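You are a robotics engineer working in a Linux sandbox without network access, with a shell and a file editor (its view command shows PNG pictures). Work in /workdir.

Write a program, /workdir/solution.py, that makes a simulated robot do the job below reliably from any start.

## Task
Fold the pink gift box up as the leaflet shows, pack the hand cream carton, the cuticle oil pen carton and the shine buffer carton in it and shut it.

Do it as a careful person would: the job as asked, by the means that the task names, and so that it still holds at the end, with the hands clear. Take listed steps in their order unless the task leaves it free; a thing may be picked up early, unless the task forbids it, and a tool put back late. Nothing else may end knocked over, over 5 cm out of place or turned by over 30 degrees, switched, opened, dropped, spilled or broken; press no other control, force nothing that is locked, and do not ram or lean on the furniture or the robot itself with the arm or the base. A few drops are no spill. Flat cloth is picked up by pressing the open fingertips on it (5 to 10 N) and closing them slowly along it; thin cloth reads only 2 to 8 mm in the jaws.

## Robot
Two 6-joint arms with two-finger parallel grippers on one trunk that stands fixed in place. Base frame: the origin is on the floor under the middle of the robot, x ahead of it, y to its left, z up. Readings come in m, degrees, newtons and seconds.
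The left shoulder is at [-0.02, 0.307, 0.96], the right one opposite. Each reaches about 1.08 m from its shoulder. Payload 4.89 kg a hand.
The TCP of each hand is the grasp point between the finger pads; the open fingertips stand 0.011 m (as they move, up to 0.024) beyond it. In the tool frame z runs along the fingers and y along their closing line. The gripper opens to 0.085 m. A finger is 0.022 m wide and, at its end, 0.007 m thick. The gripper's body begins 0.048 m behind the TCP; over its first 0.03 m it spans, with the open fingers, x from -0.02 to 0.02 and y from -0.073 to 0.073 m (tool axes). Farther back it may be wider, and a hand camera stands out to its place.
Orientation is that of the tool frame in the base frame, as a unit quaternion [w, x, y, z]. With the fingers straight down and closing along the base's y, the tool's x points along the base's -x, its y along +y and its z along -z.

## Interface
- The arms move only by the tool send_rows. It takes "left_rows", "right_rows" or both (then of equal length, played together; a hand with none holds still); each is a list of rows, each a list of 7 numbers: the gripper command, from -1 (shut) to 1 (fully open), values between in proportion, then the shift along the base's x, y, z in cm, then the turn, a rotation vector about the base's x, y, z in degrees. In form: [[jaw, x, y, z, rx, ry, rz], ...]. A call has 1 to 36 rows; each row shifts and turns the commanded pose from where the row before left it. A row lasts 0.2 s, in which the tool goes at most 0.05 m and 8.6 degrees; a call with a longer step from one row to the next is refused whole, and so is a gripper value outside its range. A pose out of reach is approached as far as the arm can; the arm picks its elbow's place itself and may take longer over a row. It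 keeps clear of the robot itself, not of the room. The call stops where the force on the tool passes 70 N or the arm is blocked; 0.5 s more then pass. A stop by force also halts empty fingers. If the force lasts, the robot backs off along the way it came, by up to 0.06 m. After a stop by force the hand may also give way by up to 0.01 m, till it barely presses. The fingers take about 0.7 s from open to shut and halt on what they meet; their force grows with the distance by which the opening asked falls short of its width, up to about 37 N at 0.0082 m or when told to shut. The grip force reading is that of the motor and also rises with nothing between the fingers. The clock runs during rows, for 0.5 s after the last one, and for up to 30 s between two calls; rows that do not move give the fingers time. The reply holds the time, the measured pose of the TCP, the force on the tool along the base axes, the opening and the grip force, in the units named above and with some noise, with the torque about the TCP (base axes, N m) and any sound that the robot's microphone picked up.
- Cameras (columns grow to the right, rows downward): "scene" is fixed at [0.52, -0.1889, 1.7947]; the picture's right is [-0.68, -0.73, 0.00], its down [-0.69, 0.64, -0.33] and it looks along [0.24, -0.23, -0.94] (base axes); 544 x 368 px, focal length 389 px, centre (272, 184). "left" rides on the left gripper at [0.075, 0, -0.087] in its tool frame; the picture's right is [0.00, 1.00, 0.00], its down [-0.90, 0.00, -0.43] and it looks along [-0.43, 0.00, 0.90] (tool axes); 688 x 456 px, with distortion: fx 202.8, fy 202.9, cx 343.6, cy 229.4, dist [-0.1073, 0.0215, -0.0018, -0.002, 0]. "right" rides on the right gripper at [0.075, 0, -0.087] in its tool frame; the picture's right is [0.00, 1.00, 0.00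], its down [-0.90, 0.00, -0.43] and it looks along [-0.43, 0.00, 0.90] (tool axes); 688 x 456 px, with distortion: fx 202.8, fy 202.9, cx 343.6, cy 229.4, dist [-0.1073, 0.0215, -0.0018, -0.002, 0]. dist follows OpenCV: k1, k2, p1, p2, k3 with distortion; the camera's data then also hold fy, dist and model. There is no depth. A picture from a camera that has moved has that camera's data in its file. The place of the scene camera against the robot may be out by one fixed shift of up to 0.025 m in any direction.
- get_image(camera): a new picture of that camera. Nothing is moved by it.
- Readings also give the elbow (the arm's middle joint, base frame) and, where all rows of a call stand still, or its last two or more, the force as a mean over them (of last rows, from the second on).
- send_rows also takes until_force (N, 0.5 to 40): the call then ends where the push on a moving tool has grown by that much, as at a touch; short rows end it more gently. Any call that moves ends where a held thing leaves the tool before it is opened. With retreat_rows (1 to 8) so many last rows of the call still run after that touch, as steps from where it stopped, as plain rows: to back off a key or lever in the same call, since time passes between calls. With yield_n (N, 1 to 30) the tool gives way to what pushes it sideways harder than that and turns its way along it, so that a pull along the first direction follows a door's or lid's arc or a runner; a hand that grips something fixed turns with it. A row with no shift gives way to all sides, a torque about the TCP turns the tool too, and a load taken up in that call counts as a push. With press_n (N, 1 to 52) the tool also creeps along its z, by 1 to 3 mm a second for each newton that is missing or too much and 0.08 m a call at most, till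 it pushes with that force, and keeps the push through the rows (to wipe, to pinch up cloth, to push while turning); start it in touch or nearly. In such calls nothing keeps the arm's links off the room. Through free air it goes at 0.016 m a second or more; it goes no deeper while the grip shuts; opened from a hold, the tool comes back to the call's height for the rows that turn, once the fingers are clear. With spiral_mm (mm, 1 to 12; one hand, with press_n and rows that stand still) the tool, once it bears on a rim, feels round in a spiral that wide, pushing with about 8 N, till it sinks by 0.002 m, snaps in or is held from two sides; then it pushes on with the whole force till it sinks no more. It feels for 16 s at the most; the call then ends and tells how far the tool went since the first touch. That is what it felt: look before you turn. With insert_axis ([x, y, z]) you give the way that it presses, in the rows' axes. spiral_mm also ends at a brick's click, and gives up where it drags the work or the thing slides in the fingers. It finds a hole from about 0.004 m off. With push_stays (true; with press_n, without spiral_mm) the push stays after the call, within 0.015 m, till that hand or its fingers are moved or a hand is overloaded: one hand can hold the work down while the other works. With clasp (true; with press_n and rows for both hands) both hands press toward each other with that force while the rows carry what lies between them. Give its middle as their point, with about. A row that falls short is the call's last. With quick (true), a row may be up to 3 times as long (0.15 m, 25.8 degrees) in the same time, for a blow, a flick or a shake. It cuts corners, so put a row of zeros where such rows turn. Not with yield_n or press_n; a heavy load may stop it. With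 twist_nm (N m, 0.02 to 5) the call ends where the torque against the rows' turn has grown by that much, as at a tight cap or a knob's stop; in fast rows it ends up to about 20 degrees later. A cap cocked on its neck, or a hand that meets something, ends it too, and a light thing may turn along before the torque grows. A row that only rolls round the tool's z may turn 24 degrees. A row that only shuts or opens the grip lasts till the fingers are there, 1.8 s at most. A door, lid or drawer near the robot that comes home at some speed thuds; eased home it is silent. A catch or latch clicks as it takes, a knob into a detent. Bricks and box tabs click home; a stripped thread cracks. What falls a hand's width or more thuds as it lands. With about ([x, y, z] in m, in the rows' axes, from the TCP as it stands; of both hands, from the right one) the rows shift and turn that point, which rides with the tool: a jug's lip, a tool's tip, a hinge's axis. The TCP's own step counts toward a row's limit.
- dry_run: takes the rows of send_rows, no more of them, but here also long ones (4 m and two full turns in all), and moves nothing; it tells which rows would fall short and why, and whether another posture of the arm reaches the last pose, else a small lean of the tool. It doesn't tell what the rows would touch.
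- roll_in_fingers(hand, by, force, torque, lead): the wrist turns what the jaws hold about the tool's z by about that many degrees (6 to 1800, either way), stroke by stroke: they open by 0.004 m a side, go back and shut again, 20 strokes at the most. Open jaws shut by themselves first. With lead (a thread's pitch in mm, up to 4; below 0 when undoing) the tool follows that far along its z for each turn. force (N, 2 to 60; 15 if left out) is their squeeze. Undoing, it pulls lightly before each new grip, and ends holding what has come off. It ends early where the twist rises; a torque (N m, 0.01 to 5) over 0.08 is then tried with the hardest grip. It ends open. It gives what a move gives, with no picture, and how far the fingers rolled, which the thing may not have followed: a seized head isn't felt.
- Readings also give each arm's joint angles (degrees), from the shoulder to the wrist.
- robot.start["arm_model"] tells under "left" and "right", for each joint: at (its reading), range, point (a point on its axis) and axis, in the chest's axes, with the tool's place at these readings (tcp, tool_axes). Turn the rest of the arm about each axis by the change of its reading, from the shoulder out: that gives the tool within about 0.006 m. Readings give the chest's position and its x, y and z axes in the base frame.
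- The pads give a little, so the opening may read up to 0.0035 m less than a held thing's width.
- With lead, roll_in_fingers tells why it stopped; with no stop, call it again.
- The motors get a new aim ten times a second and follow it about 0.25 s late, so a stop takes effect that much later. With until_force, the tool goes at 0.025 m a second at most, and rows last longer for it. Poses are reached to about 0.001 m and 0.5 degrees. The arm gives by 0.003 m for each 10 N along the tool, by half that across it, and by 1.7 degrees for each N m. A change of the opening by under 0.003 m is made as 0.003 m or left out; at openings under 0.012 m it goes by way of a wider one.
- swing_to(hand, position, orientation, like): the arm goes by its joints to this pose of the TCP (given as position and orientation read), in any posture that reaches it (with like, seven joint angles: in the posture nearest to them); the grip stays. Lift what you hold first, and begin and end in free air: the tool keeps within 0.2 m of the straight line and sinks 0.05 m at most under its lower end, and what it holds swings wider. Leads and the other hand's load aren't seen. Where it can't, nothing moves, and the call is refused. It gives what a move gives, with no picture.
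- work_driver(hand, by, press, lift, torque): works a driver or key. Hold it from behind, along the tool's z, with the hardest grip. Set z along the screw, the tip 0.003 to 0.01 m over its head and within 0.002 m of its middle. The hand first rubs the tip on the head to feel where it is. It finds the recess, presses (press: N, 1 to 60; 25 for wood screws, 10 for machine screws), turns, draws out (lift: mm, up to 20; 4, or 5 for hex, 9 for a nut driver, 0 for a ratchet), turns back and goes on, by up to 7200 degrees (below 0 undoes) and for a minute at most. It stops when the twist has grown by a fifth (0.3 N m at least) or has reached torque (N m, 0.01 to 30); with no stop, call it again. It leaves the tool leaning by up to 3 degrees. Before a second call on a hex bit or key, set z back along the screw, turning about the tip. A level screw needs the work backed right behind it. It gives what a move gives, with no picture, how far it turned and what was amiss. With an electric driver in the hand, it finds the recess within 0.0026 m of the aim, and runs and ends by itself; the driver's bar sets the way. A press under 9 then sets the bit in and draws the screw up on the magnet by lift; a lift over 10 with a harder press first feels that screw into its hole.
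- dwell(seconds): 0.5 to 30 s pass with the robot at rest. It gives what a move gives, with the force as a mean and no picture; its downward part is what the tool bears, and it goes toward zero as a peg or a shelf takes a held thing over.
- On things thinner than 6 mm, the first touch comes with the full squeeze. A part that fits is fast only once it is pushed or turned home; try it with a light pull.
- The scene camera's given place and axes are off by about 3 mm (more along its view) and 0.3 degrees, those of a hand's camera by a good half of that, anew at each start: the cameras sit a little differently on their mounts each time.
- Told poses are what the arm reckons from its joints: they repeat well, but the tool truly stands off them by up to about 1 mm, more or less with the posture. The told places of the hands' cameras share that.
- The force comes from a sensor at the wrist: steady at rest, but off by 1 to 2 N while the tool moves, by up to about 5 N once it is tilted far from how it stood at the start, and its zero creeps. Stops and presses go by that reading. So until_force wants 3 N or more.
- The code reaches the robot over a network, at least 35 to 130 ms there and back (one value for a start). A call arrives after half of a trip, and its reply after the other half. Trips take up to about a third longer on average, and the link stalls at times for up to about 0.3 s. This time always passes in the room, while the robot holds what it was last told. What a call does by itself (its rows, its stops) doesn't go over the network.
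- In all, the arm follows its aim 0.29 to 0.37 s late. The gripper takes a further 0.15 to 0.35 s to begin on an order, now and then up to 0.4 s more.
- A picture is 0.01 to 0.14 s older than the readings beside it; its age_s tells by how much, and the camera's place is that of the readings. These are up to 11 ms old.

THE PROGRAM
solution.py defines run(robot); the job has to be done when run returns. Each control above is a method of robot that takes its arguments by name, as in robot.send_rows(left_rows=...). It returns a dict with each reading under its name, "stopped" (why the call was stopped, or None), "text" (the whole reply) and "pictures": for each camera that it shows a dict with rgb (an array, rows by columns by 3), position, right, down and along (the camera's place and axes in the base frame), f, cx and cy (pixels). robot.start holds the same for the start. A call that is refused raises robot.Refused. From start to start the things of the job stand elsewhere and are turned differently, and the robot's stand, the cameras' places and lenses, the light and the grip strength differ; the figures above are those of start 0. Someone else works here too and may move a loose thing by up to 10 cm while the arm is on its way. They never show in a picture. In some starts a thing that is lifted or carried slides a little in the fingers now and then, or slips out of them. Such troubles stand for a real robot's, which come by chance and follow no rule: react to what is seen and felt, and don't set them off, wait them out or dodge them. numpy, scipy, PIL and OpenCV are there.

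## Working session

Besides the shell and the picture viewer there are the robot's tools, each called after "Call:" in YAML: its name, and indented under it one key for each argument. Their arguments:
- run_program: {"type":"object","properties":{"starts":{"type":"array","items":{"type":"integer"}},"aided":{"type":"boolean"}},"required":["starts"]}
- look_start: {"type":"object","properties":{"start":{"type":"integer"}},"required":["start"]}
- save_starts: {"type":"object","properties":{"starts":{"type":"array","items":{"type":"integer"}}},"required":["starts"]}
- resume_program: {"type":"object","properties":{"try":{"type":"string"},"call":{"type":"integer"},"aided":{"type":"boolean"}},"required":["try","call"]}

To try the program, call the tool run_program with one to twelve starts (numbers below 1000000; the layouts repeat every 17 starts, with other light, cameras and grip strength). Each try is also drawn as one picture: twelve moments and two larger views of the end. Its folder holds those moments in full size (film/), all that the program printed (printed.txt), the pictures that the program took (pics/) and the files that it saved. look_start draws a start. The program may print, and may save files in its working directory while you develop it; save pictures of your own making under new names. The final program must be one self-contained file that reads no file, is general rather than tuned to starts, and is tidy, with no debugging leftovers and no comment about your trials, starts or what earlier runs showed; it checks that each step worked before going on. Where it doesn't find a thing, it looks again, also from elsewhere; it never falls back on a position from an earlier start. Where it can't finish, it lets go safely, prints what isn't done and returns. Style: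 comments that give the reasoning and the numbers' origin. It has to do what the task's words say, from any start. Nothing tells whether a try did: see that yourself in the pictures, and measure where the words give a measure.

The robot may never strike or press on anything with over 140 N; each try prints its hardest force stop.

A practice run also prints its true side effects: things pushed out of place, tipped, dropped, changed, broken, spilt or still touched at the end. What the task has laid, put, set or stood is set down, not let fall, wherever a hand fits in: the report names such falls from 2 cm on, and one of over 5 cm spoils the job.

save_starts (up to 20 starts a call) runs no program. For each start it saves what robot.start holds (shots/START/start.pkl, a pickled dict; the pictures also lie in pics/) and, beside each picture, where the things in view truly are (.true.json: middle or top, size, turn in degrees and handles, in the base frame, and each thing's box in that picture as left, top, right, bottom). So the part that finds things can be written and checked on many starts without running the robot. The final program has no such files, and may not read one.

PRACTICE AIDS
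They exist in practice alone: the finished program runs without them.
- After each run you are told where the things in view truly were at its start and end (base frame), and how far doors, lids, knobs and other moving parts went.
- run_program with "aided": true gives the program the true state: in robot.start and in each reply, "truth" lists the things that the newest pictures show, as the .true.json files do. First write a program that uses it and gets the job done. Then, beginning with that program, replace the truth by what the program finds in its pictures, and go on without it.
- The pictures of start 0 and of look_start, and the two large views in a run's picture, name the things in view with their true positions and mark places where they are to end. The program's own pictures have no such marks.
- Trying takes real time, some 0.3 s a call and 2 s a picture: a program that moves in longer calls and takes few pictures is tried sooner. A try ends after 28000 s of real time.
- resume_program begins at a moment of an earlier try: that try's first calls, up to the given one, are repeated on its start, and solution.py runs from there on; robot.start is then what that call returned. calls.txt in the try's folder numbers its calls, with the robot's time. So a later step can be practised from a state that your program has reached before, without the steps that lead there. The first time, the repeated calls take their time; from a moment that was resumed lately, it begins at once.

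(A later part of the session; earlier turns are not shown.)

```bash
cd /workdir; cat src/c_hand.py src/d_push.py
```

```text
# ---------------------------------------------------------------------------------------------------------------
# The hands
# ---------------------------------------------------------------------------------------------------------------

class Trouble(Exception):
    """A step did not work out."""


# From the arm model: an arm reaches as long as its wrist, 280 behind the fingertips, is within 920 of its first axis.
WRIST, REACH = 280.0, 905.0


class Hand:
    """One arm with its gripper and camera. Its poses are in the base frame."""

    def __init__(self, robot, side):
        self.robot, self.side, self.name, self.reply = robot, side, SIDES[side], robot.start
        self.shoulder = vec(60, -420 * side, 960)
        self.gap = 1000 * self.reading("finger_gap")
        self.mount = np.zeros(6)
        self.duty = None  # the pose in which it keeps the box still, if it does
        self.carrying = False

    def reading(self, what):
        return np.array(self.reply[f"{self.name}_{what}"])

    @property
    def pose(self):
        w, x, y, z = self.reading("orientation")
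        axes = Rotation.from_quat([x, y, z, w]).as_matrix()
        return Pose(1000 * self.reading("position") + axes[:, 2] * tip_depth(self.gap), axes, self.gap)

    def reaches(self, pose):
        return np.linalg.norm(pose.back(WRIST).tip - self.shoulder) < REACH

    def view(self):
        return View(self.robot.get_image(camera=self.name)["pictures"][self.name], self.mount)

    def legs(self, path, pace):
        """For each pose of the path, the rows of at most `pace` mm and 8 degrees that lead on to it."""
        legs = []
        for last, pose in zip([self.pose, *path], path):
            shift = pose.tcp - last.tcp
            turn = np.degrees(Rotation.from_matrix(pose.axes @ last.axes.T).as_rotvec())
            count = max(1, math.ceil(np.linalg.norm(shift) / pace), math.ceil(np.linalg.norm(turn) / 8))
            legs.append([[float(x) for x in (gap / 42.5 - 1, *shift / count / 10, *turn / count)]
                         for gap in np.linspace(last.gap, pose.gap, count + 1)[1:]])
        return legs

    def still(self, count, gap):
        return [[float(gap) / 42.5 - 1] + [0.0] * 6] * count

    def send(self, rows, **options):
        """Plays the rows, 36 to a call. Tells why they were stopped, if they were, and in which row."""
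        for first in range(0, len(rows), 36):
            part = rows[first:first + 36]
            try:
                self.reply = self.robot.send_rows(**{f"{self.name}_rows": part}, **options)
            except self.robot.Refused as refusal:
                raise Trouble(f"a move of the {self.name} hand was refused: {refusal}") from refusal
            stopped = self.reply["stopped"]
            row = re.search(r"row (\d+)", stopped or "")
            played = min(int(row[1]), len(part)) if row else len(part)
            self.gap = (part[played - 1][0] + 1) * 42.5
            if "out of reach" in self.reply["text"]:
                raise Trouble(f"a place was out of the {self.name} hand's reach")
            if stopped:
                return stopped, first + played
        return None, len(rows)

    def follow(self, path, pace, **options):
        """Goes through the path. Tells why it was stopped, if it was."""
        for _ in range(5):
            legs = self.legs(path, pace)
            stopped, row = self.send(sum(legs, []), **options)
            # A panel that passes between the fingers counts as held, and the call ends where it comes free.
            if self.carrying or "left the tool" not in (stopped or ""):
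                break
            path = path[np.searchsorted(np.cumsum([len(leg) for leg in legs]), row):]
        return stopped

    def move(self, *path, pace=40):
        stopped = self.follow(path, pace)
        if stopped:
            raise Trouble(f"the {self.name} hand did not get to its place: {stopped}")

    def feel(self, *path, force, pace=5):
        """Follows the path until the hand meets something with that force. Tells whether it did."""
        return bool(self.follow(path, pace, until_force=force))

    def press(self, direction, force, rows, path=(), stay=False):
        """Pushes in `direction` with `force`: for so many rows where it is, then along `path`."""
        stopped, _ = self.send(sum(self.legs(path, 3), self.still(rows, self.gap)), press_n=force,
                               insert_axis=[float(x) for x in direction], push_stays=stay)
        if stopped:
            raise Trouble(f"the {self.name} hand was stopped while pressing: {stopped}")

    def grip(self, gap):
        self.send(self.still(1, gap))

    def wait(self, seconds):
        self.reply = self.robot.dwell(seconds=seconds)

    def holds(self):
        """Open jaws read no force; a carton between them gives about 10 N."""
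        return self.reading("grasp_force") > 3


# ---------------------------------------------------------------------------------------------------------------
# Pushing the flat blank about. Points of the plane are complex numbers here.
# ---------------------------------------------------------------------------------------------------------------

# Points on the right half's edges where a fingertip has room, with the direction into the card.
EDGES = [(15 + END_V * 1j, -1j), (40 + END_V * 1j, -1j), (72.5 + 232j, -1), (129 + 172j, -1), (132 + 80j, -1),
         (192 + 47.5j, -1j), (END_U + 32j, -1), (END_U, -1), (END_U - 32j, -1), (192 - 47.5j, 1j), (132 - 80j, -1),
         (68 + FRONT_V * 1j, 1j), (28 + FRONT_V * 1j, 1j)]
EDGES += [(-np.conj(point), -np.conj(normal)) for point, normal in EDGES]
# The blank's mean distance from its balance point: the arm at which friction resists its turning.
FRICTION_ARM = 135.0
PUSH_LENGTHS = vec(0, 3, 6, 10, 15, 22, 30, 42, 56, 72, 90, 110, 135, 160)


def flat(p):
    return p[..., 0] + 1j * p[..., 1]


def clearance_map():
    """The distance from the flat blank, on a grid of 2 mm with the middle of its floor at [250, 250]."""
    free = np.ones((500, 500), np.uint8)
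    for _, _, _, outline in PANELS.values():
        cv2.fillConvexPoly(free, np.round(outline / 2 + 250).astype(np.int32), 0)
    return 2 * cv2.distanceTransform(free, cv2.DIST_L2, 5)


CLEARANCE = clearance_map()


def clearance(points):
    """How far points, given in the blank's frame, are from it."""
    return CLEARANCE[tuple(np.clip(part / 2 + 250, 0, 499).astype(int) for part in (points.imag, points.real))]


def plan_push(blank, station, board, obstacles, hands):
    """The first of up to three pushes that bring the blank nearest to the station.

    A fingertip that pushes within 20 degrees of an edge's normal does not slide on it (the friction is about 0.6).
    The blank then moves along the force and turns by the force's moment over FRICTION_ARM squared.
    Gives the hand and, along the way, the point of contact with the direction into the card; None if nothing helps.
    """
    arms, normals = np.repeat(np.array(EDGES), 3, axis=0).T[..., None]
    arms = arms - BALANCE * 1j
    forces = normals * np.exp(1j * np.radians(np.tile([-20, 0, 20], len(EDGES))))[:, None]
    spins = (arms.conj() * forces).imag / FRICTION_ARM ** 2 + 1e-9
    turns = np.exp(1j * spins * PUSH_LENGTHS / abs(forces + 1j * spins * arms))
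    shifts = forces * (turns - 1) / (1j * spins)

    start, heading = flat(blank.point(BALANCE * V)), flat(blank.axes[:, 0])
    goal, goal_heading = flat(station.point(BALANCE * V)), flat(station.axes[:, 0])
    tips = vec(END_U, -END_U, END_U, -END_U, 63, -63) + 1j * (vec(47, 47, -47, -47, END_V, END_V) - BALANCE)

    def on_board(points):
        return (points - flat(board.origin)) / flat(board.axes[:, 0])

    def room(place, facing):
        """How far the blank keeps from the cartons, and from the leaflet that stands just behind the board."""
        rear = on_board(place[..., None] + facing[..., None] * tips).imag.max(-1)
        near = clearance((obstacles - place[..., None]) / facing[..., None] + BALANCE * 1j).min(-1, initial=99)
        return np.minimum(near, BOARD_V + 20 - rear)

    least_room = min(14, room(np.array(start), np.array(heading)) - 2)
    least_depth = min(90 - BOARD_V, on_board(start).imag - 2)  # or it might tip over the board's front edge
    places, facings, costs, firsts = np.array([start]), np.array([heading]), np.zeros(1), None
    best_cost, best = np.inf, None
    for _ in range(3):
        place = places[:, None, None] + facings[:, None, None] * shifts
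        facing = facings[:, None, None] * turns
        finger = place + facing * (arms - 15 * normals)
        # Each hand keeps to its own side, clear of the other one; upright it reaches 10 mm less than REACH.
        right = finger[..., :1].imag < goal.imag
        fine = abs(finger - np.where(right, flat(hands[1].shoulder), flat(hands[-1].shoulder))) < REACH - 10
        fine &= abs(finger[..., None] - obstacles).min(-1, initial=99) > 45
        fine &= (room(place, facing) > least_room) & (on_board(place).imag > least_depth)
        fine = np.logical_and.accumulate(fine, axis=2) & (PUSH_LENGTHS > 0)
        off = (place - goal) / goal_heading
        miss = np.sqrt(np.maximum(abs(off.real) - 8, 0) ** 2 + off.imag ** 2
                       + (FRICTION_ARM * np.angle(facing / goal_heading)) ** 2)
        # Few and short pushes are preferred, for the model's error grows with both.
        cost = costs[:, None, None] + 4 + 0.08 * PUSH_LENGTHS + 0 * miss
        total = np.where(fine, cost + miss, np.inf)
        kept = np.unravel_index(np.argsort(total, axis=None)[:min(150, fine.sum())], total.shape)
        if not len(kept[0]):
            break
        firsts = np.column_stack(kept[1:]) if firsts is None else firsts[kept[0]]
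        places, facings, costs = place[kept], facing[kept], cost[kept]
        if total[kept][0] < best_cost:
            best_cost, best = total[kept][0], firsts[0]
    if best is None:
        return None
    push, length = best
    way = start + heading * (shifts + turns * arms)[push, :length + 1]
    into = heading * (turns * normals)[push, :length + 1]
    hand = hands[1 if (way[0] - 15 * into[0]).imag < goal.imag else -1]
    return hand, [(vec(p.real, p.imag, BOARD_Z), vec(n.real, n.imag, 0)) for p, n in zip(way, into)]
```

```bash
cd /workdir; cat src/e_poses.py
```

```text
# ---------------------------------------------------------------------------------------------------------------
# Where the fingers go, in the box's frame. Poses for one end of the box are those of the right end.
#
# A crease gives with 2 to 5 N at its panel's edge and springs back to about 0.55 of its bend beyond 9 degrees, or
# to 0.63 if the bend is held for 10 s. So a panel that has to stay square is bent to 150 to 170 degrees. The blank
# weighs about 0.5 N, so one hand always keeps it still. The wrist's leans keep the gripper's linkage (64 mm wide at
# 49 mm from the tips, 130 mm at 90) and its camera off the panels and the board.
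# ---------------------------------------------------------------------------------------------------------------

# Idle hands watch from two sides: the right camera is behind the front wall, so that this wall shows in outline.
REST = {-1: Pose(vec(-230, -70, 240), leaning(25, 270, -V)), 1: Pose(vec(240, 70, 240), aim(-Z, -V))}
PEEK = Pose(vec(0, -20, 125), aim(-Z, -V))  # straight down into the box
SKIM = Pose(vec(200, 60, 55), leaning(60, 0, -V))  # along the box's top, where a lid that is ajar stands out

OVERHANG = 30.0  # pressed down by the board's 8 mm, this much of the front wall tips the tuck flap up by over 50 mm
LEVER = touching(vec(-30, -98, CARD / 2), -Z, leaning(20, 270, -U))
FLOOR_PIN = touching(vec(-10, 0, CARD / 2), -Z, leaning(38, 195, -V))
FLAP_PIN = touching(vec(-172, 0, CARD / 2), -Z, leaning(35, 180, -V))
WALL_PIN = touching(vec(84, -25, HEIGHT + CARD / 2), -Z, leaning(55, 0, -V))
FRONT_GRIP = Pose(vec(37, -FLOOR_V, 41), leaning(34, 0, -U))


def hook_back(a):
    """Fingertips 20 mm in under the tuck flap's side. Lifting there bends the back wall's crease, the farthest."""
    angles = {"back": a, "lid": min(a, 9)}
    n = inward("tuck", angles)
    return touching(on_panel("tuck", 72.5, 236, angles), n, leaning(55, 345, -V)).back(-20) - 5 * n


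def overbend_back(top):
    """From the hook's last place over the lid's outside to the back wall, which is pressed on down to `top`."""
    path = [touching(on_panel("lid", 52, 205, {"back": 130, "lid": 9}), inward("back", {"back": 135}),
                     leaning(25, 10, -V))]
    for a in span(130, top, 4):
        path.append(touching(on_panel("back", 25, 99, {"back": a}), inward("back", {"back": a}), leaning(12, 60, -V)))
    return path


def poke_front(a):
    angles = {"front": a}
    axes = leaning(np.interp(a, [110, 160], [45, 30]), 270, U)
    return touching(on_panel("front", 35, -100, angles), inward("front", angles), axes)


def ear_sweep(wall, lean):
    """Round with an ear of a wall that stands at `lean`. The back one is pushed low, which spares its loose wall."""
    name, path = f"right {wall} ear", []
    for a in np.linspace(-38, 168, 20):
        angles = {wall: lean, name: a}
        axes, v = leaning(15, 0, -V), -FLOOR_V - 28
        if wall == "back":
            axes = (rot(U, (lean - 90) * np.interp(a, [30, 120], [1, 0]))
                    @ leaning(np.interp(a, [50, 120], [61, 40]), np.interp(a, [30, 130], [0, -35]), -V))
            v = FLOOR_V + np.interp(a, [50, 120], [28, 16])
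        path.append(touching(on_panel(name, EAR_U + 36, v, angles), inward(name, angles), axes))
    return path


def nudge_back(a):
    angles = {"back": a}
    return touching(on_panel("right wing", 116, 165, angles), inward("back", angles), leaning(35, 0, Z))


def lift_side(a):
    """Under the side flap's end. Lifting there bends the outer wall's crease, the farthest."""
    angles = {"right outer": a}
    point = on_panel("right inner", 195, np.interp(a, [15, 60], [-25, 0]), angles)
    return touching(point, inward("right inner", angles), leaning(50, 0, -V))


def roll_over():
    """One finger lays the upright flap's end level, while the other opens to the outside of the wall."""
    path = []
    for a in span(10, 90, 10):
        angles = {"right outer": 90, "right top": a}
        axes = rot(U, a * 12 / 90) @ leaning(50 - a * 35 / 90, 0, -V)
        path.append(one_finger(on_panel("right inner", 197, 0, angles), inward("right inner", angles), axes,
                               np.interp(a, [0, 60], [0, 72]), U))
    return path


def roll_down():
    """That finger turns the inner wall down while the other closes in on the outer wall.

    The hand tilts by 36 degrees meanwhile: only so does its palm get down on the wall's top to press the tabs home.
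    """
    path = []
    for a in span(7.5, 90, 7.5):
        inside = on_panel("right inner", 197, 0, {"right outer": 90, "right top": 90, "right inner": a})
        width = max(FLOOR_U + CARD / 2 + np.interp(a, [0, 20, 50], [20, 8, 1]) - inside[0], 12.5)
        lean, tilt = np.interp(a, [0, 45], [15, 0]), np.interp(a, [0, 80], [12, 36])
        axes, gap = rot(U, tilt) @ leaning(lean, 0, -V), width / cos(lean)
        finger = inside + vec(0, (tilt - 12) * 1.3, PAD_WIDTH / 2 * sin(tilt) * cos(a))
        path.append(Pose(finger + axes[:, 1] * np.sign(axes[0, 1]) * gap / 2, axes, gap))
    return path


def wing_sweep(a):
    """One finger takes the wing round; past square the other backs the lid, which would give way otherwise."""
    angles, axes = {"back": 90, "right wing": a}, leaning(70, 0, Z)
    point = on_panel("right wing", WING_U + np.interp(a, [110, 170], [42, 32]), 168, angles)
    n = inward("right wing", angles)
    to_lid = FLOOR_V + 2 - one_finger(point, n, axes, 0, V).tip[1] + np.interp(a, [100, 130], [12, 0])
    return one_finger(point, n, axes, 50 if a < 90 else min(50, to_lid), V)


def pinch_tuck(lid, tuck):
    point = on_panel("tuck", 0, TUCK_V + 26, {"back": 90, "lid": lid, "tuck": tuck}, out=0)
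    return Pose(point, rot(U, lid + tuck) @ aim(-Z, U))


# Picking: the wrist leans toward the shoulder for reach, and the fingers take only the carton's upper half.
PITCH, GRIP_HEIGHT = 18.0, 10.0
SQUEEZE = 2.5  # asking for this much less than its width gives about 10 N, which a light carton bears


def over_box(v, z, gap):
    """A carton on its way down. Near the front wall the wrist leans back, to keep the linkage off that wall."""
    return Pose(vec(0, v, z), rot(U, np.interp(v, [-25, -8], [-15, 0])) @ leaning(PITCH, 0, U), gap)


def shove(u, v):
    """Two fingertips, 40 apart so that it stays square, at the front face of a carton on the box's floor."""
    return Pose(vec(u, v - PAD_WIDTH / 2, 7), leaning(np.interp(v, [-19, 20], [8, -5]), 90, -V), 40)


def pull_lid(a):
    """Behind the lid: at its edge while it leans back, then on its outside."""
    angles = {"back": 90, "lid": a}
    if a < 0:
        return touching(on_panel("lid", 10, TUCK_V, angles) - 20 * Z, -V, aim(-Z, -V))
    return touching(on_panel("lid", 10, TUCK_V - 20, angles), inward("lid", angles), aim(-Z, -V))


def wrap_corner(lid, tuck):
    """One fingertip on the lid and one on the tuck flap, which sets both their angles."""
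    angles = {"back": 90, "lid": lid, "tuck": tuck}
    rear, front = on_panel("lid", 0, TUCK_V - 22, angles), on_panel("tuck", 0, TUCK_V + 35, angles)
    return Pose((rear + front) / 2, aim(np.cross(rear - front, U), U), np.linalg.norm(rear - front))


def push_lid(a):
    angles = {"back": 90, "lid": a}
    axes = leaning(np.interp(a, [66, 78, 86], [50, 25, 10]), 270, U)
    return one_finger(on_panel("lid", 0, TUCK_V - 22, angles), inward("lid", angles), axes, 62, -V)
```

```bash
cd /workdir; sed -n 1,330p src/f_job.py
```

```text
# ---------------------------------------------------------------------------------------------------------------
# The job
# ---------------------------------------------------------------------------------------------------------------

class Job:
    def __init__(self, robot):
        self.robot = robot
        self.hands = {side: Hand(robot, side) for side in SIDES}
        self.left, self.right = self.hands[-1], self.hands[1]
        self.scene_mount = np.zeros(6)
        self.board = self.station = self.box = None  # the station is where the box is folded
        self.angles = dict.fromkeys(PANELS, 0.0)
        self.overbend = {"back": 153.0, "front": 153.0, "tuck": 122.0}
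        self.cartons = {}
        self.packed = {}  # name: the width that it takes up in the box
        self.filled_to = FLOOR_V  # v of the foremost carton's face in the box

    # ---- Moving in the box's frame ----

    def go(self, hand, *path, pace=40):
        hand.move(*map(self.box.pose, path), pace=pace)

    def at(self, hand):
        pose = hand.pose
        return Pose(self.box.local(pose.tip), self.box.axes.T @ pose.axes, pose.gap)

    def park(self, hand):
        rest = self.station.pose(REST[hand.side])
        if np.linalg.norm(hand.pose.tip - rest.tip) > 5 or hand.gap:
            hand.move(rest)

    def pin(self, hand, pose, force=22):
        """Keeps the box still by pressing on it. 22 N give far more friction than a crease's few newtons need."""
        pose = pose.on(hand.side) if pose is WALL_PIN else pose
        if hand.duty is not None and np.allclose(hand.duty.tip, pose.tip):
            return
        self.release(hand)
        self.go(hand, pose.back(60) + 50 * Z, pose + 25 * Z)
        self.go(hand, pose + 3 * Z, pace=6)
        hand.duty = pose
        hand.press(-Z, force, 18, stay=True)

    def hold_front(self, hand):
        """Keeps the box still, and its front wall square, by pinching that wall."""
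        if hand.duty is FRONT_GRIP:
            return
        self.release(self.hands[-hand.side])
        self.release(hand)
        pose = FRONT_GRIP.on(hand.side).opened(40)
        self.go(hand, pose + vec(hand.side * 90, -30, 130), pose + 70 * Z)
        self.go(hand, pose, pace=15)
        hand.duty = FRONT_GRIP
        hand.grip(0)
        self.angles["front"] = 90

    def release(self, hand):
        duty, hand.duty = hand.duty, None
        if duty is FRONT_GRIP:
            hand.grip(40)
            self.go(hand, self.at(hand) + 70 * Z, self.at(hand) + vec(hand.side * 90, -30, 130), pace=20)
        elif duty is not None:
            self.go(hand, self.at(hand) + 20 * Z, pace=6)  # up to 15 mm of this only take the push away
            self.go(hand, self.at(hand).back(85), pace=20)
        self.park(hand)

    def free_hands(self):
        """After a mishap: sets down what is carried and draws the hands back the way that their fingers point."""
        for hand in sorted(self.hands.values(), key=lambda hand: hand.duty is not None):
            try:
                if hand.carrying and hand.holds():
                    lifted = self.at(hand) + max(0, 100 - self.at(hand).tip[2]) * Z
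                    self.go(hand, lifted, Pose(vec(hand.side * 260, 10, 100), lifted.axes, hand.gap), pace=15)
                    self.set_down(hand, 105)
                elif hand.duty is None and self.at(hand).tip[2] < 200:
                    hand.grip(min(85, hand.gap + 8))
                    self.go(hand, self.at(hand).back(70), self.at(hand).back(70) + 80 * Z, pace=12)
                self.release(hand)
            except Trouble as trouble:
                print(f"While clearing the hands, {trouble}.")
            hand.carrying = False

    def achieve(self, what, step, check, done, tries=3):
        """Does a step and checks it, until it is done."""
        for _ in range(tries):
            if done():
                return
            try:
                step()
            except Trouble as trouble:
                print(f"Trying to {what}: {trouble}.")
                self.free_hands()
            check()
        if not done():
            raise Trouble(f"could not {what}")

    def bend(self, what, step, least, expected):
        """Achieves that panels stay at the angles in `least` or beyond. The step should leave them as `expected`."""
        self.achieve(what, step, lambda: self.look(expected),
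                     lambda: all(self.angles[panel] / angle >= 1 for panel, angle in least.items()))

    # ---- Looking ----

    def scene(self):
        return View(self.robot.get_image(camera="scene")["pictures"]["scene"], self.scene_mount)

    def more_views(self):
        """Views of the table, for as long as they are asked for: at last from other places, with the arms aside."""
        for attempt in range(3):
            idle = [hand for hand in self.hands.values() if hand.duty is None]
            for hand in idle if attempt else ():
                hand.move(hand.pose + vec(-50, -130 * hand.side, 0))
            yield self.scene()
            yield from (hand.view() for hand in idle)

    def measure(self, views, box, expected, spread):
        """The best fit of three: the last step did what was expected, did it by half or did nothing."""
        loose = {panel: 4 for panel in ("front", "back", "lid") if self.angles["back"]}
        loose.update({panel: 4 + abs(angle - self.angles[panel]) / 5 for panel, angle in expected.items()})
        fits = []
        for share in (1, 0.5, 0) if expected else (0,):
            guess = {panel: angle + share * (expected.get(panel, angle) - angle) for panel, angle in self.angles.items()}
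            fit = fit_box(views, box, guess, loose, spread)
            fits.append((agreement(views, *fit) * (1 + share / 200), fit))  # in doubt, it did as expected
        return max(fits, key=lambda fit: fit[0])[1]

    def look(self, expected={}):
        """Measures the box with the idle hands' cameras."""
        idle = [hand for hand in self.hands.values() if hand.duty is None]
        for hand in idle:
            self.park(hand)
        views = [hand.view() for hand in idle]
        box, angles = self.measure(views, self.box, expected, 5)
        if np.linalg.norm(box.origin - self.box.origin) > 15 or pink_share(views, box, angles) < 0.82:
            # It is not where it was: it was pushed, or somebody moved it by up to 100 mm.
            if not any(self.angles.values()):
                box = spot_blank(self.more_views()) or box
            box, _ = self.measure(views + [self.scene()], box, expected, 40)
            box, angles = self.measure(views, box, expected, 5)
            if pink_share(views, box, angles) < 0.7:
                raise Trouble("the box is not to be made out")
        self.box, self.angles = box, angles

    def ground(self, point):
        """The height of the board or the table at a place, or None beyond the part of the table that is in reach."""
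        u, v, _ = self.board.local(point)
        if abs(u) < BOARD_U and abs(v) < BOARD_V:
            return BOARD_Z
        return TABLE_Z if abs(u) < BOARD_U + 450 and -BOARD_V - 25 < v < BOARD_V + 70 else None

    def box_floor(self, point):
        return BOARD_Z + CARD if (abs(self.box.local(point)[:2]) < vec(WING_U, FLOOR_V)).all() else None

    def find(self, name):
        near, found = self.cartons.get(name), []
        for view in self.more_views():
            found.append(spot_carton(name, view, self.ground, near))
            best = best_carton(found, near)
            if best and best.match > (0.8 if len(found) < 3 else 0.55):
                break
        if best is None:
            raise Trouble(f"the {name} is not to be seen")
        self.cartons[name] = best

    def survey(self):
        """Finds the blank, the board and the cartons, and learns how the cameras truly sit."""
        self.box = spot_blank(self.more_views())
        if self.box is None:
            raise Trouble("the flat box is not to be seen")
        scene = self.scene()
        rough = fit_board([scene], self.box.point(BALANCE * V))
        self.choose_station(rough)
        for hand in self.hands.values():
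            self.park(hand)
        for hand in self.hands.values():
            self.calibrate(hand)
        self.choose_station(fit_board([hand.view() for hand in self.hands.values()], rough.origin))
        self.scene_mount[:3] = (self.board.origin - rough.origin) @ scene.axes
        self.look()
        for name in CARTONS:
            self.find(name)

    def choose_station(self, board):
        """On the board's front edge, at y = -150 for the left arm's reach unless the left flap would overhang."""
        u = max(board.local(vec(board.origin[0], -150, 0))[0], 200 - BOARD_U)
        x, y, _ = board.point(vec(u, -BOARD_V - FRONT_V - OVERHANG, 0))
        self.board, self.station = board, Frame(x, y, BOARD_Z + CARD / 2, board.yaw)

    def calibrate(self, hand):
        """A camera's told place puts the box up to 5 mm out; views with the hand turned three ways reveal that."""
        for _ in range(3):
            self.look()
            views = []
            for pose in (Pose(vec(110, 30, 200), leaning(25, 0, -U)), None, Pose(vec(160, -10, 180), aim(-Z, U))):
                hand.move(self.station.pose(pose.on(hand.side) if pose else REST[hand.side]))
                views.append(hand.view())
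            self.park(hand)
            mount = fit_mount(views, self.box)
            for view in views:
                view.remount(mount)
            blank, flat_angles = fit_box(views, self.box, {}, {}, 3)
            if all(pink_share([view], blank, flat_angles) > 0.88 for view in views):
                hand.mount = mount
                return

    # ---- Taking cartons ----

    def grasp_pose(self, hand, carton):
        # A carton that hangs over the board's edge slopes down to the table, so its middle is a little lower.
        on_board = [self.ground(point) == BOARD_Z for point in carton.line()]
        ground = BOARD_Z if on_board[3] else BOARD_Z - 3 if any(on_board) else TABLE_Z
        if any(self.ground(carton.middle + reach * carton.axes[:, 1]) == BOARD_Z for reach in (-35, 35)):
            ground = max(ground, BOARD_Z - 5)  # a finger comes down over the board
        end = carton.along * (1 if carton.along @ (hand.shoulder - carton.middle) > 0 else -1)
        axes = aim(-cos(PITCH) * Z - sin(PITCH) * end, end)
        tips = vec(*carton.middle[:2], ground + GRIP_HEIGHT)
        poses = [Pose(tips, rot(end, roll) @ axes, carton.width - SQUEEZE) for roll in (0, 12, -12)]
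        return next((pose for pose in poses if hand.reaches(pose + 90 * Z)), None)

    def draw_in(self, hand, carton):
        """Rakes a carton that is too far to grasp nearer, with the open fingertips of a hand that leans far back."""
        toward = unit((hand.shoulder - carton.middle) * vec(1, 1, 0))
        beyond = abs(carton.along @ toward) * carton.length / 2 + carton.width / 2 + 25
        axes = aim(-cos(40) * Z - sin(40) * toward, Z)
        pose = Pose(vec(*(carton.middle - beyond * toward)[:2], BOARD_Z + 8), axes, 0)
        hand.move(pose + 150 * toward + 150 * Z, pose + 45 * Z)
        hand.feel(pose, force=5)
        hand.move(hand.pose + 120 * toward, pace=8)
        hand.move(hand.pose + 100 * toward + 150 * Z)

    def pick(self, name):
        """Takes a carton with the hand on its side and lifts it 35 mm. Gives that hand."""
        carton = self.cartons[name]
        hand = self.hands[1 if self.station.local(carton.middle)[0] > -60 else -1]
        self.park(hand)
        # It is looked at again on the way down, until it lies where the hand is aiming: it may have been moved.
        for height in (90, 50, 50, 50, 50):
            grasp = self.grasp_pose(hand, carton)
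            if grasp is None:
                self.park(hand)
                self.draw_in(hand, carton)
                raise Trouble(f"the {name} was out of reach and had to be drawn nearer")
            wide = grasp.opened(carton.width + 16)
            if height == 90:
                hand.move(Pose(wide.tip + 0.25 * (hand.pose.tip - wide.tip) + 80 * Z, wide.axes, wide.gap))
            hand.move(wide + height * Z)
            seen = spot_carton(name, hand.view(), self.ground, carton)
            if seen is None:
                raise Trouble(f"the {name} is no longer where it was")
            settled = np.linalg.norm((seen.middle - carton.middle)[:2]) < 8 and abs(seen.along @ carton.along) > cos(8)
            carton = seen
            if settled and height == 50:
                break
        grasp = self.grasp_pose(hand, carton) or grasp
        wide = grasp.opened(carton.width + 16)
        hand.move(wide + 35 * Z)
        if hand.feel(wide, force=6) and hand.pose.tip[2] > wide.tip[2] + 3:
            raise Trouble(f"a finger met something on its way down to the {name}")
        # If nothing is met at its width, it lies on its narrow side.
        for width in (carton.width, carton.thick):
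            hand.grip(width - SQUEEZE)
            if hand.holds():
                break
        hand.carrying = True
        hand.move(hand.pose + 35 * Z, pace=8)
        if not hand.holds():
            raise Trouble(f"the {name} did not come up")
        return hand

    def set_down(self, hand, drop):
        hand.feel(hand.pose - drop * Z, force=4)
        hand.grip(hand.gap + 14)
        hand.carrying = False
        hand.move(hand.pose + 60 * Z, pace=15)

    # ---- Getting the blank to the station ----

    def in_the_way(self, name):
        """The fingers pass low up to 330 mm beside the station, and 180 mm beside the lid's part of the blank."""
        u, v, _ = self.station.local(self.cartons[name].line()).T
        return ((abs(u) < 350) & (v < 120) | (abs(u) < 200) & (v < 320)).any()

    def put_aside(self, name):
        hand = self.pick(name)
        others = [carton.line() for other, carton in self.cartons.items() if other != name]

        def room(u, v):
            line = self.station.point(vec(u, v, 0) + np.linspace(-60, 60, 7)[:, None] * V)
            straddling = abs(abs(self.board.local(line[3])[0]) - BOARD_U) < 30
            return min(70, clearance(flat(self.box.local(line))).min(), 70 - 20 * straddling,
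                       *[abs(flat(line)[:, None] - flat(other)).min() for other in others])

        u, v = max([(hand.side * u, v) for u in (430, 490, 550, 610) for v in (20, 100)], key=lambda p: room(*p))
        spot = self.station.pose(Pose(vec(u, v, GRIP_HEIGHT + 35), leaning(PITCH, 270, -V), hand.gap))
        hand.move(spot, pace=25)
        self.set_down(hand, spot.tip[2] - (self.ground(spot.tip) or TABLE_Z) - GRIP_HEIGHT + 1)
        self.cartons[name].middle = spot.tip
        self.park(hand)

    def at_station(self):
        """The overhang has to be within 4 mm of its mark; sideways it matters little."""
        u, v, _ = self.station.local(self.box.origin)
        return abs(u) < 18 and abs(v) < 4 and abs(wrap(self.box.yaw - self.station.yaw)) < 2.5

    def push_blank(self):
        obstacles = np.concatenate([flat(carton.line()) for carton in self.cartons.values()])
        plan = plan_push(self.box, self.station, self.board, obstacles, self.hands)
        if plan is None:
            raise Trouble("no push is possible")
        hand, way = plan
        # Only the upright side of a fingertip pushes a 3 mm edge; its sloping back would ride up on the card.
        facing = 1 if way[0][1] @ self.station.axes @ vec(0.3 * hand.side, -1, 0) > 0 else -1
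        path = [Pose(point - PAD_WIDTH / 2 * into + 0.5 * Z, aim(-Z, facing * into)) for point, into in way]
        before = path[0] - 10 * way[0][1]
        hand.move(before + 35 * Z)
        # The idle hand sees whether the blank was moved while this one came.
        watcher = self.hands[-hand.side].view()
        if np.linalg.norm(fit_box([watcher], self.box, {}, {}, 10)[0].origin - self.box.origin) < 10:
            if not hand.feel(before + 2 * Z, force=5):
                hand.move(before, *path, pace=10)
                hand.move(path[-1] - 4 * way[-1][1] + 8 * Z, pace=10)
        hand.move(hand.pose + 60 * Z)

    def prepare(self):
        for name in CARTONS:
            self.achieve(f"move the {name} aside", lambda: self.put_aside(name), lambda: self.find(name),
                         lambda: not self.in_the_way(name), 5)
        self.look()
        self.achieve("push the blank to the board's edge", self.push_blank, self.look, self.at_station, 20)
```

```bash
cd /workdir; sed -n 330,650p src/f_job.py
```

```text
        self.achieve("push the blank to the board's edge", self.push_blank, self.look, self.at_station, 20)

    # ---- Folding ----

    def swing(self, hand, poser, start, top, end, then=(), hold=0):
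        """Takes a panel from `start` to `top` and on along `then`, and lets it back gently: a snap undoes the fold."""
        self.go(hand, *map(poser, span(start, top, 7)), *then, pace=14)
        if hold:
            hand.wait(hold)
        self.go(hand, *then[::-1], *map(poser, span(top, end, 7)), pace=14)

    def start_back(self):
        """The left hand tips the blank over the board's edge, so that the right one gets under its far end."""
        self.release(self.left)
        if not self.at_station():
            self.achieve("push the blank back", self.push_blank, self.look, self.at_station, 10)
        self.pin(self.left, LEVER, 7)
        under = hook_back(7)
        self.go(self.right, under + vec(110, 0, 90), under + 70 * U)
        self.go(self.right, under, pace=15)
        self.go(self.left, LEVER + 3 * Z, pace=1)
        self.go(self.left, LEVER + 50 * Z, pace=15)
        self.left.duty = None
        self.press_floor()
        self.swing(self.right, hook_back, 7, 75, 22)
        self.go(self.right, self.at(self.right) + 50 * U, pace=15)
        self.go(self.right, self.at(self.right) + vec(40, 0, 100))

    def press_floor(self):
        """35 N, for the front wall is going to be lifted with a push of up to 15 N along the board."""
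        self.pin(self.left, FLOOR_PIN, 35)

    def start_front(self):
        """A fingertip's side, pressed on the wall's overhanging edge, lifts it by friction."""
        self.press_floor()
        hand = self.right
        low = Pose(vec(40, FRONT_V - 17, -6.5), aim(-Z, -V))
        self.go(hand, low + vec(90, -20, 120), low + 50 * Z)
        self.go(hand, low, pace=10)
        if not hand.feel(self.box.pose(low + 13 * V), force=3, pace=0.5):
            raise Trouble("the front wall's edge was not felt")
        edge = Pose(self.at(hand).tip, low.axes)

        def lifted(a):
            return edge - (FRONT_V + FLOOR_V) * vec(0, 1 - cos(a), sin(a))

        hand.press(self.box.axes @ V, 11, 4, [self.box.pose(lifted(a)) for a in span(2, 40, 2)])
        self.go(hand, lifted(75) - 8 * Z, pace=8)
        self.go(hand, lifted(40) - 4 * Z, lifted(20) - 10 * V, pace=8)
        self.go(hand, self.at(hand) + vec(60, -20, 110))

    def next_overbend(self, wall):
        """153 degrees leave a wall at about 86. If it stands short after that, it is bent further by what is missing."""
        if self.angles[wall] > 55:
            self.overbend[wall] = min(168, self.overbend[wall] + (87 - self.angles[wall]) / 0.6)
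        return self.overbend[wall]

    def set_back(self):
        self.pin(self.left, FLAP_PIN)
        hand, start = self.right, self.angles["back"] - 15
        self.go(hand, hook_back(start) + vec(90, 0, 70), hook_back(start) + 45 * U)
        self.swing(hand, hook_back, start, 130, 68, overbend_back(self.next_overbend("back")), hold=12)
        self.go(hand, self.at(hand) + 100 * U, pace=19)

    def set_front(self):
        self.pin(self.left, FLAP_PIN)
        hand, start = self.right, self.angles["front"] - 12
        self.go(hand, poke_front(start) + vec(120, -45, 150), poke_front(start) + vec(0, -45, 60),
                poke_front(start) - 30 * V)
        self.swing(hand, poke_front, start, self.next_overbend("front"), 68, hold=12)
        self.go(hand, self.at(hand) - 30 * V, pace=15)
        self.go(hand, self.at(hand) + vec(120, -15, 120))

    def fold_ears(self, hand):
        self.hold_front(self.hands[-hand.side])
        for wall in ("back", "front"):
            ear = f"{hand.name} {wall} ear"
            if self.angles[ear] > 50:
                continue
            path = [pose.on(hand.side) for pose in ear_sweep(wall, self.angles[wall])]
            aside = hand.side * 55 * U if wall == "back" else 45 * Z
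            self.go(hand, path[0] + 1.5 * aside + 50 * Z, path[0] + aside, path[0], pace=25)
            self.go(hand, *path, *path[:7:-1], pace=12)
            self.go(hand, self.at(hand).back(70), pace=20)

    def raise_side(self, hand):
        """Lifts a side flap upright. While it lies flat, the other hand tips the box to let the finger under it."""
        holder, angle = self.hands[-hand.side], self.angles[f"{hand.name} outer"]
        self.hold_front(holder)
        path = [lift_side(a).on(hand.side) for a in span(max(7, angle - 15), 90, 7)]
        held = self.at(holder)
        if angle < 22:
            self.go(holder, held + vec(0, 2, 19), held + vec(0, 7, 38), pace=8)
        self.go(hand, path[0] + vec(hand.side * 60, 0, 50), path[0] + hand.side * 40 * U)
        self.go(hand, path[0], pace=10)
        if angle < 22:
            self.go(holder, held + vec(0, 2, 19), held, pace=8)
        self.go(hand, *path, pace=12)

    def start_side(self, hand):
        self.raise_side(hand)
        self.go(hand, *[lift_side(a).on(hand.side) for a in span(90, 30, 7)], pace=10)
        self.go(hand, self.at(hand) + hand.side * 50 * U, self.at(hand) + vec(hand.side * 70, 0, 80))

    def right_back(self, hand):
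        """The back wall stays anywhere from 75 to 86 degrees; leaning out, its ear would block the side wall's top."""
        path = [nudge_back(a).on(hand.side) for a in span(62, 98, 6)]
        via = path[0].back(60) + vec(hand.side * 70, -10, 30)
        self.go(hand, via, path[0].back(60), path[0])
        self.go(hand, *path, pace=10)
        self.go(hand, *path[:1:-1], pace=6)
        self.go(hand, self.at(hand).back(60), via)
        self.park(hand)

    def lock_side(self, hand):
        """Rolls a side flap over the ears and presses its tabs into the floor."""
        self.hold_front(self.hands[-hand.side])
        if self.angles[f"{SIDES[-hand.side]} inner"] < 45:
            self.right_back(hand)
        self.raise_side(hand)
        self.go(hand, *[pose.on(hand.side) for pose in roll_over()], pace=8)
        path = [self.box.pose(pose.on(hand.side)) for pose in roll_down()]
        # In four parts, for a call also ends when the card, which counts as held, moves between the fingers.
        for i in range(0, len(path), 3):
            hand.feel(*path[i:i + 3], force=25, pace=4)
        if self.at(hand).tip[2] > HEIGHT - 15:
            raise Trouble("the fingers did not get down astride the side wall")
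        hand.grip(0)
        # The tabs click home at about 35 N; pressing on beyond that would crush the wall's top.
        for force in (30, 37, 44, 52):
            hand.press(-Z, force, 12, stay=True)
            if hand.reply.get("heard") == "click":
                break
        self.go(hand, self.at(hand) + 3 * Z, pace=10)
        hand.grip(24)
        self.go(hand, self.at(hand) + 80 * Z, pace=10)
        self.go(hand, self.at(hand) + vec(hand.side * 70, -30, 30))

    def fold_wing(self, hand):
        self.release(hand)
        self.pin(self.hands[-hand.side], WALL_PIN)
        path = [wing_sweep(a).on(hand.side) for a in span(-8, 172, 10)]
        self.go(hand, path[0] + vec(hand.side * 70, -60, 50), path[0] + vec(hand.side * 50, 12, 10), path[0] + 12 * V)
        self.go(hand, *path, pace=8)
        hand.wait(1.5)  # leaves it a few degrees past square, so that it enters inside the side wall
        self.go(hand, *path[:7:-1], pace=5)
        self.go(hand, self.at(hand).back(50), pace=15)

    def fold_tuck(self):
        """The same move bends the lid back to about -30 degrees, which makes room for packing."""
        self.pin(self.left, WALL_PIN)
        hand, start = self.right, (self.angles["lid"], self.angles["tuck"])
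        self.go(hand, pinch_tuck(*start).opened(30).back(60) + 30 * Z, pinch_tuck(*start).opened(30).back(50))
        self.go(hand, pinch_tuck(*start).opened(30), pace=15)
        hand.grip(0)
        bends = np.r_[np.linspace(start, (-66, 112), 16), np.linspace((-66, 112), (-31, 58), 8)]
        self.go(hand, *[pinch_tuck(*bend) for bend in bends], pace=8)
        hand.grip(25)
        self.go(hand, self.at(hand).back(50), pace=15)
        self.release(self.left)

    def fold(self):
        """The leaflet's steps 2 to 6. The hands take turns, so that they seldom have to change their hold."""
        left, right = self.left, self.right
        self.bend("lift the back wall", self.start_back, {"back": 18}, {"back": 33})
        self.bend("lift the front wall", self.start_front, {"front": 22}, {"front": 37})
        self.bend("set the back wall", self.set_back, {"back": 80}, {"back": 87})
        self.bend("set the front wall", self.set_front, {"front": 78}, {"front": 85})
        self.release(left)
        self.look()
        for hand in (left, right):
            ears = [f"{hand.name} {wall} ear" for wall in ("back", "front")]
            self.bend(f"fold the {hand.name} ears in", lambda: self.fold_ears(hand), dict.fromkeys(ears, 50),
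                      {**dict.fromkeys(ears, 82), "back": 79})
        for hand in (right, left):
            wall = f"{hand.name} outer"
            self.bend(f"raise the {wall} wall", lambda: self.start_side(hand), {wall: 22}, {wall: 39})
        for hand in (left, right):
            parts = [f"{hand.name} {part}" for part in ("outer", "top", "inner", "front ear", "back ear")]
            self.bend(f"lock the {hand.name} wall", lambda: self.lock_side(hand), dict(zip(parts, (76, 50))),
                      dict.fromkeys(parts + ["back"], 90))
        self.release(left)
        self.look()
        for hand in (left, right):
            wing = f"{hand.name} wing"
            self.bend(f"fold the {wing}", lambda: self.fold_wing(hand), {wing: 50}, {wing: 95})
        self.bend("fold the tuck flap", self.fold_tuck, {"tuck": 35, "lid": -20}, {"tuck": 57, "lid": -30})

    # ---- Packing ----

    def put_in(self, name):
        """Lowers a carton in front of those that are in already; on top of them, should there be no room."""
        hand = self.pick(name)
        width = 1000 * hand.reading("finger_gap") + 1
        height = GRIP_HEIGHT + 35 if abs(self.at(hand).tip[0]) > 200 else 90
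        self.go(hand, Pose(vec(*self.at(hand).tip[:2], height), self.at(hand).axes, hand.gap),
                Pose(vec(hand.side * 240, -20, height), leaning(PITCH, 270, -V), hand.gap), pace=25)
        self.go(hand, (over_box(0, 90, hand.gap) + vec(190, -35, 0)).on(hand.side), pace=25)
        # It may have slid along between the fingers, and the lid's wings leave the longest one only 13 mm each end.
        view, held = hand.view(), Carton(name, hand.pose.tip, self.box.axes, width)
        seen = held.fitted(view, held.votes(view), (10, 2, 2))
        slid = (seen.middle - held.middle) @ held.along if seen.match > 0.6 else 0

        v = min(-2, self.filled_to - 3 - width / 2)
        if v < -31:
            v = self.filled_to + 14
        # The linkage clears the rim with the tips 20 mm up in the middle and 26 mm up near the front wall,
        # which leaves the carton 9 to 15 mm to go.
        end = over_box(v, np.interp(v, [-25, -8], [26, 20]), hand.gap).on(hand.side) - np.clip(slid, -25, 25) * U
        above = [Pose(vec(end.tip[0], min(v, -20), 90), end.axes, hand.gap),
                 Pose(vec(end.tip[0], min(v, -8), 80), end.axes, hand.gap)]
        self.go(hand, *above, pace=20)
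        if not hand.holds():
            raise Trouble(f"the {name} slipped out")
        hand.feel(self.box.pose(end + 25 * Z), self.box.pose(end), force=5)
        if self.at(hand).tip[2] > 50:
            raise Trouble(f"the {name} caught on the box")
        hand.grip(width + 4)
        hand.carrying = False
        self.go(hand, self.at(hand) + 22 * Z, pace=6)
        self.go(hand, *[pose.opened(hand.gap) for pose in above[::-1]], pace=15)
        self.packed[name] = width
        if hand is self.left:
            self.park(hand)

    def shove_back(self, u, goal):
        """Pushes the cartons in the box back until the foremost one's face is at `goal`."""
        hand, path = self.right, [shove(u, v) for v in span(self.filled_to - 4, goal, 5)]
        self.go(hand, path[0] + 70 * Z)
        if not hand.feel(self.box.pose(path[0]), force=5) or self.at(hand).tip[2] < 13:
            hand.feel(*map(self.box.pose, path), force=6)
        self.go(hand, shove(u, np.clip(goal - 6, -26, 0)) + 15 * Z, shove(u, -15) + 70 * Z, pace=12)

    def check_packed(self, name):
        """Looks into the box, and makes room in front while other cartons are still to come."""
        filled_before = self.filled_to
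        for shoves in range(3):
            self.go(self.right, PEEK + vec(60, -30, 20), PEEK)
            carton = spot_carton(name, self.right.view(), self.box_floor, width=self.packed.get(name))
            if carton is None:
                self.packed.pop(name, None)
                break
            self.packed[name] = carton.width
            self.filled_to = self.box.local(carton.corners())[:, 1].min()
            if not shoves:
                self.filled_to = min(self.filled_to, filled_before)
            goal = FLOOR_V - 2.5 - sum(self.packed.values())
            # Beyond 22 mm from the middle there is no room for the fingers between a carton and the front wall.
            if len(self.packed) == len(CARTONS) or shoves == 2 or not -22 < self.filled_to < goal - 4:
                break
            self.shove_back(np.clip(self.box.local(carton.middle)[0], -10, 10), goal)
        self.go(self.right, PEEK + vec(60, -30, 20))
        self.look()

    def pack(self):
        for name in CARTONS:
            def step():
                self.find(name)
                self.put_in(name)

            self.achieve(f"pack the {name}", step, lambda: self.check_packed(name), lambda: name in self.packed, 5)

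    # ---- Shutting ----

    def lower_lid(self):
        """Bent to 80 degrees, the lid stays at about 40, where the open hand can span it and its flap."""
        self.pin(self.left, WALL_PIN)
        hand, start = self.right, self.angles["lid"] - 12
        self.go(hand, pull_lid(start) + vec(70, 0, 110), pull_lid(start) + 90 * Z)
        self.go(hand, pull_lid(start), pace=15)
        self.go(hand, *map(pull_lid, np.r_[span(start, 80, 6), span(80, 10, 6)]), pace=8)
        self.go(hand, self.at(hand) + 70 * Z, pace=15)

    def tuck_in(self):
        """Leads the flap in behind the front wall and presses the lid home.

        The flap has to be bent past 106 degrees to miss that wall, and it lags the fingers by up to 10.
        """
        self.pin(self.left, WALL_PIN)
        hand, bend, path = self.right, self.overbend["tuck"], [push_lid(a) for a in span(66, 74, 2)]
        self.overbend["tuck"] += 5  # for a further try
        if self.angles["lid"] < 70:
            path[:0] = [wrap_corner(50, a) for a in span(40, bend, 8)] + [wrap_corner(a, bend) for a in span(53, 63, 3)]
        self.go(hand, path[0] + vec(60, 0, 120), path[0] + 70 * Z)
        self.go(hand, path[0], pace=8)
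        if hand.feel(*map(self.box.pose, path), force=14):
            raise Trouble("the flap or a wing met the rim")
        self.go(hand, *map(push_lid, span(76, 86, 2)), pace=5)
        hand.press(-Z, 10, 14)
        self.go(hand, self.at(hand) + 20 * Z, pace=4)
        self.go(hand, self.at(hand) + vec(40, 0, 90))
        self.release(self.left)

    def check_shut(self):
        self.look({"lid": 90, "tuck": 90})
        self.go(self.right, SKIM)
        guess = {**self.angles, "lid": min(self.angles["lid"], 86)}
        self.angles = fit_box([self.right.view()], self.box, guess, {"lid": 8}, 2)[1]
        self.park(self.right)

    def shut(self):
        self.bend("lower the lid", self.lower_lid, {"lid": 26}, {"lid": 40, "tuck": 55})
        self.achieve("shut the lid", self.tuck_in, self.check_shut, lambda: self.angles["lid"] > 85)


def run(robot):
    job = Job(robot)
    stages = [("find the things", job.survey), ("lay the blank ready", job.prepare), ("fold the box", job.fold),
              ("pack the cartons", job.pack), ("shut the lid", job.shut)]
    for i, (_, stage) in enumerate(stages):
        try:
            stage()
        except Trouble as trouble:
            if job.station:
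                job.free_hands()
            print(f"Stopped: {trouble}. Not done: {', '.join(what for what, _ in stages[i:])}.")
            return
    print("The box is folded, packed and shut.")
```

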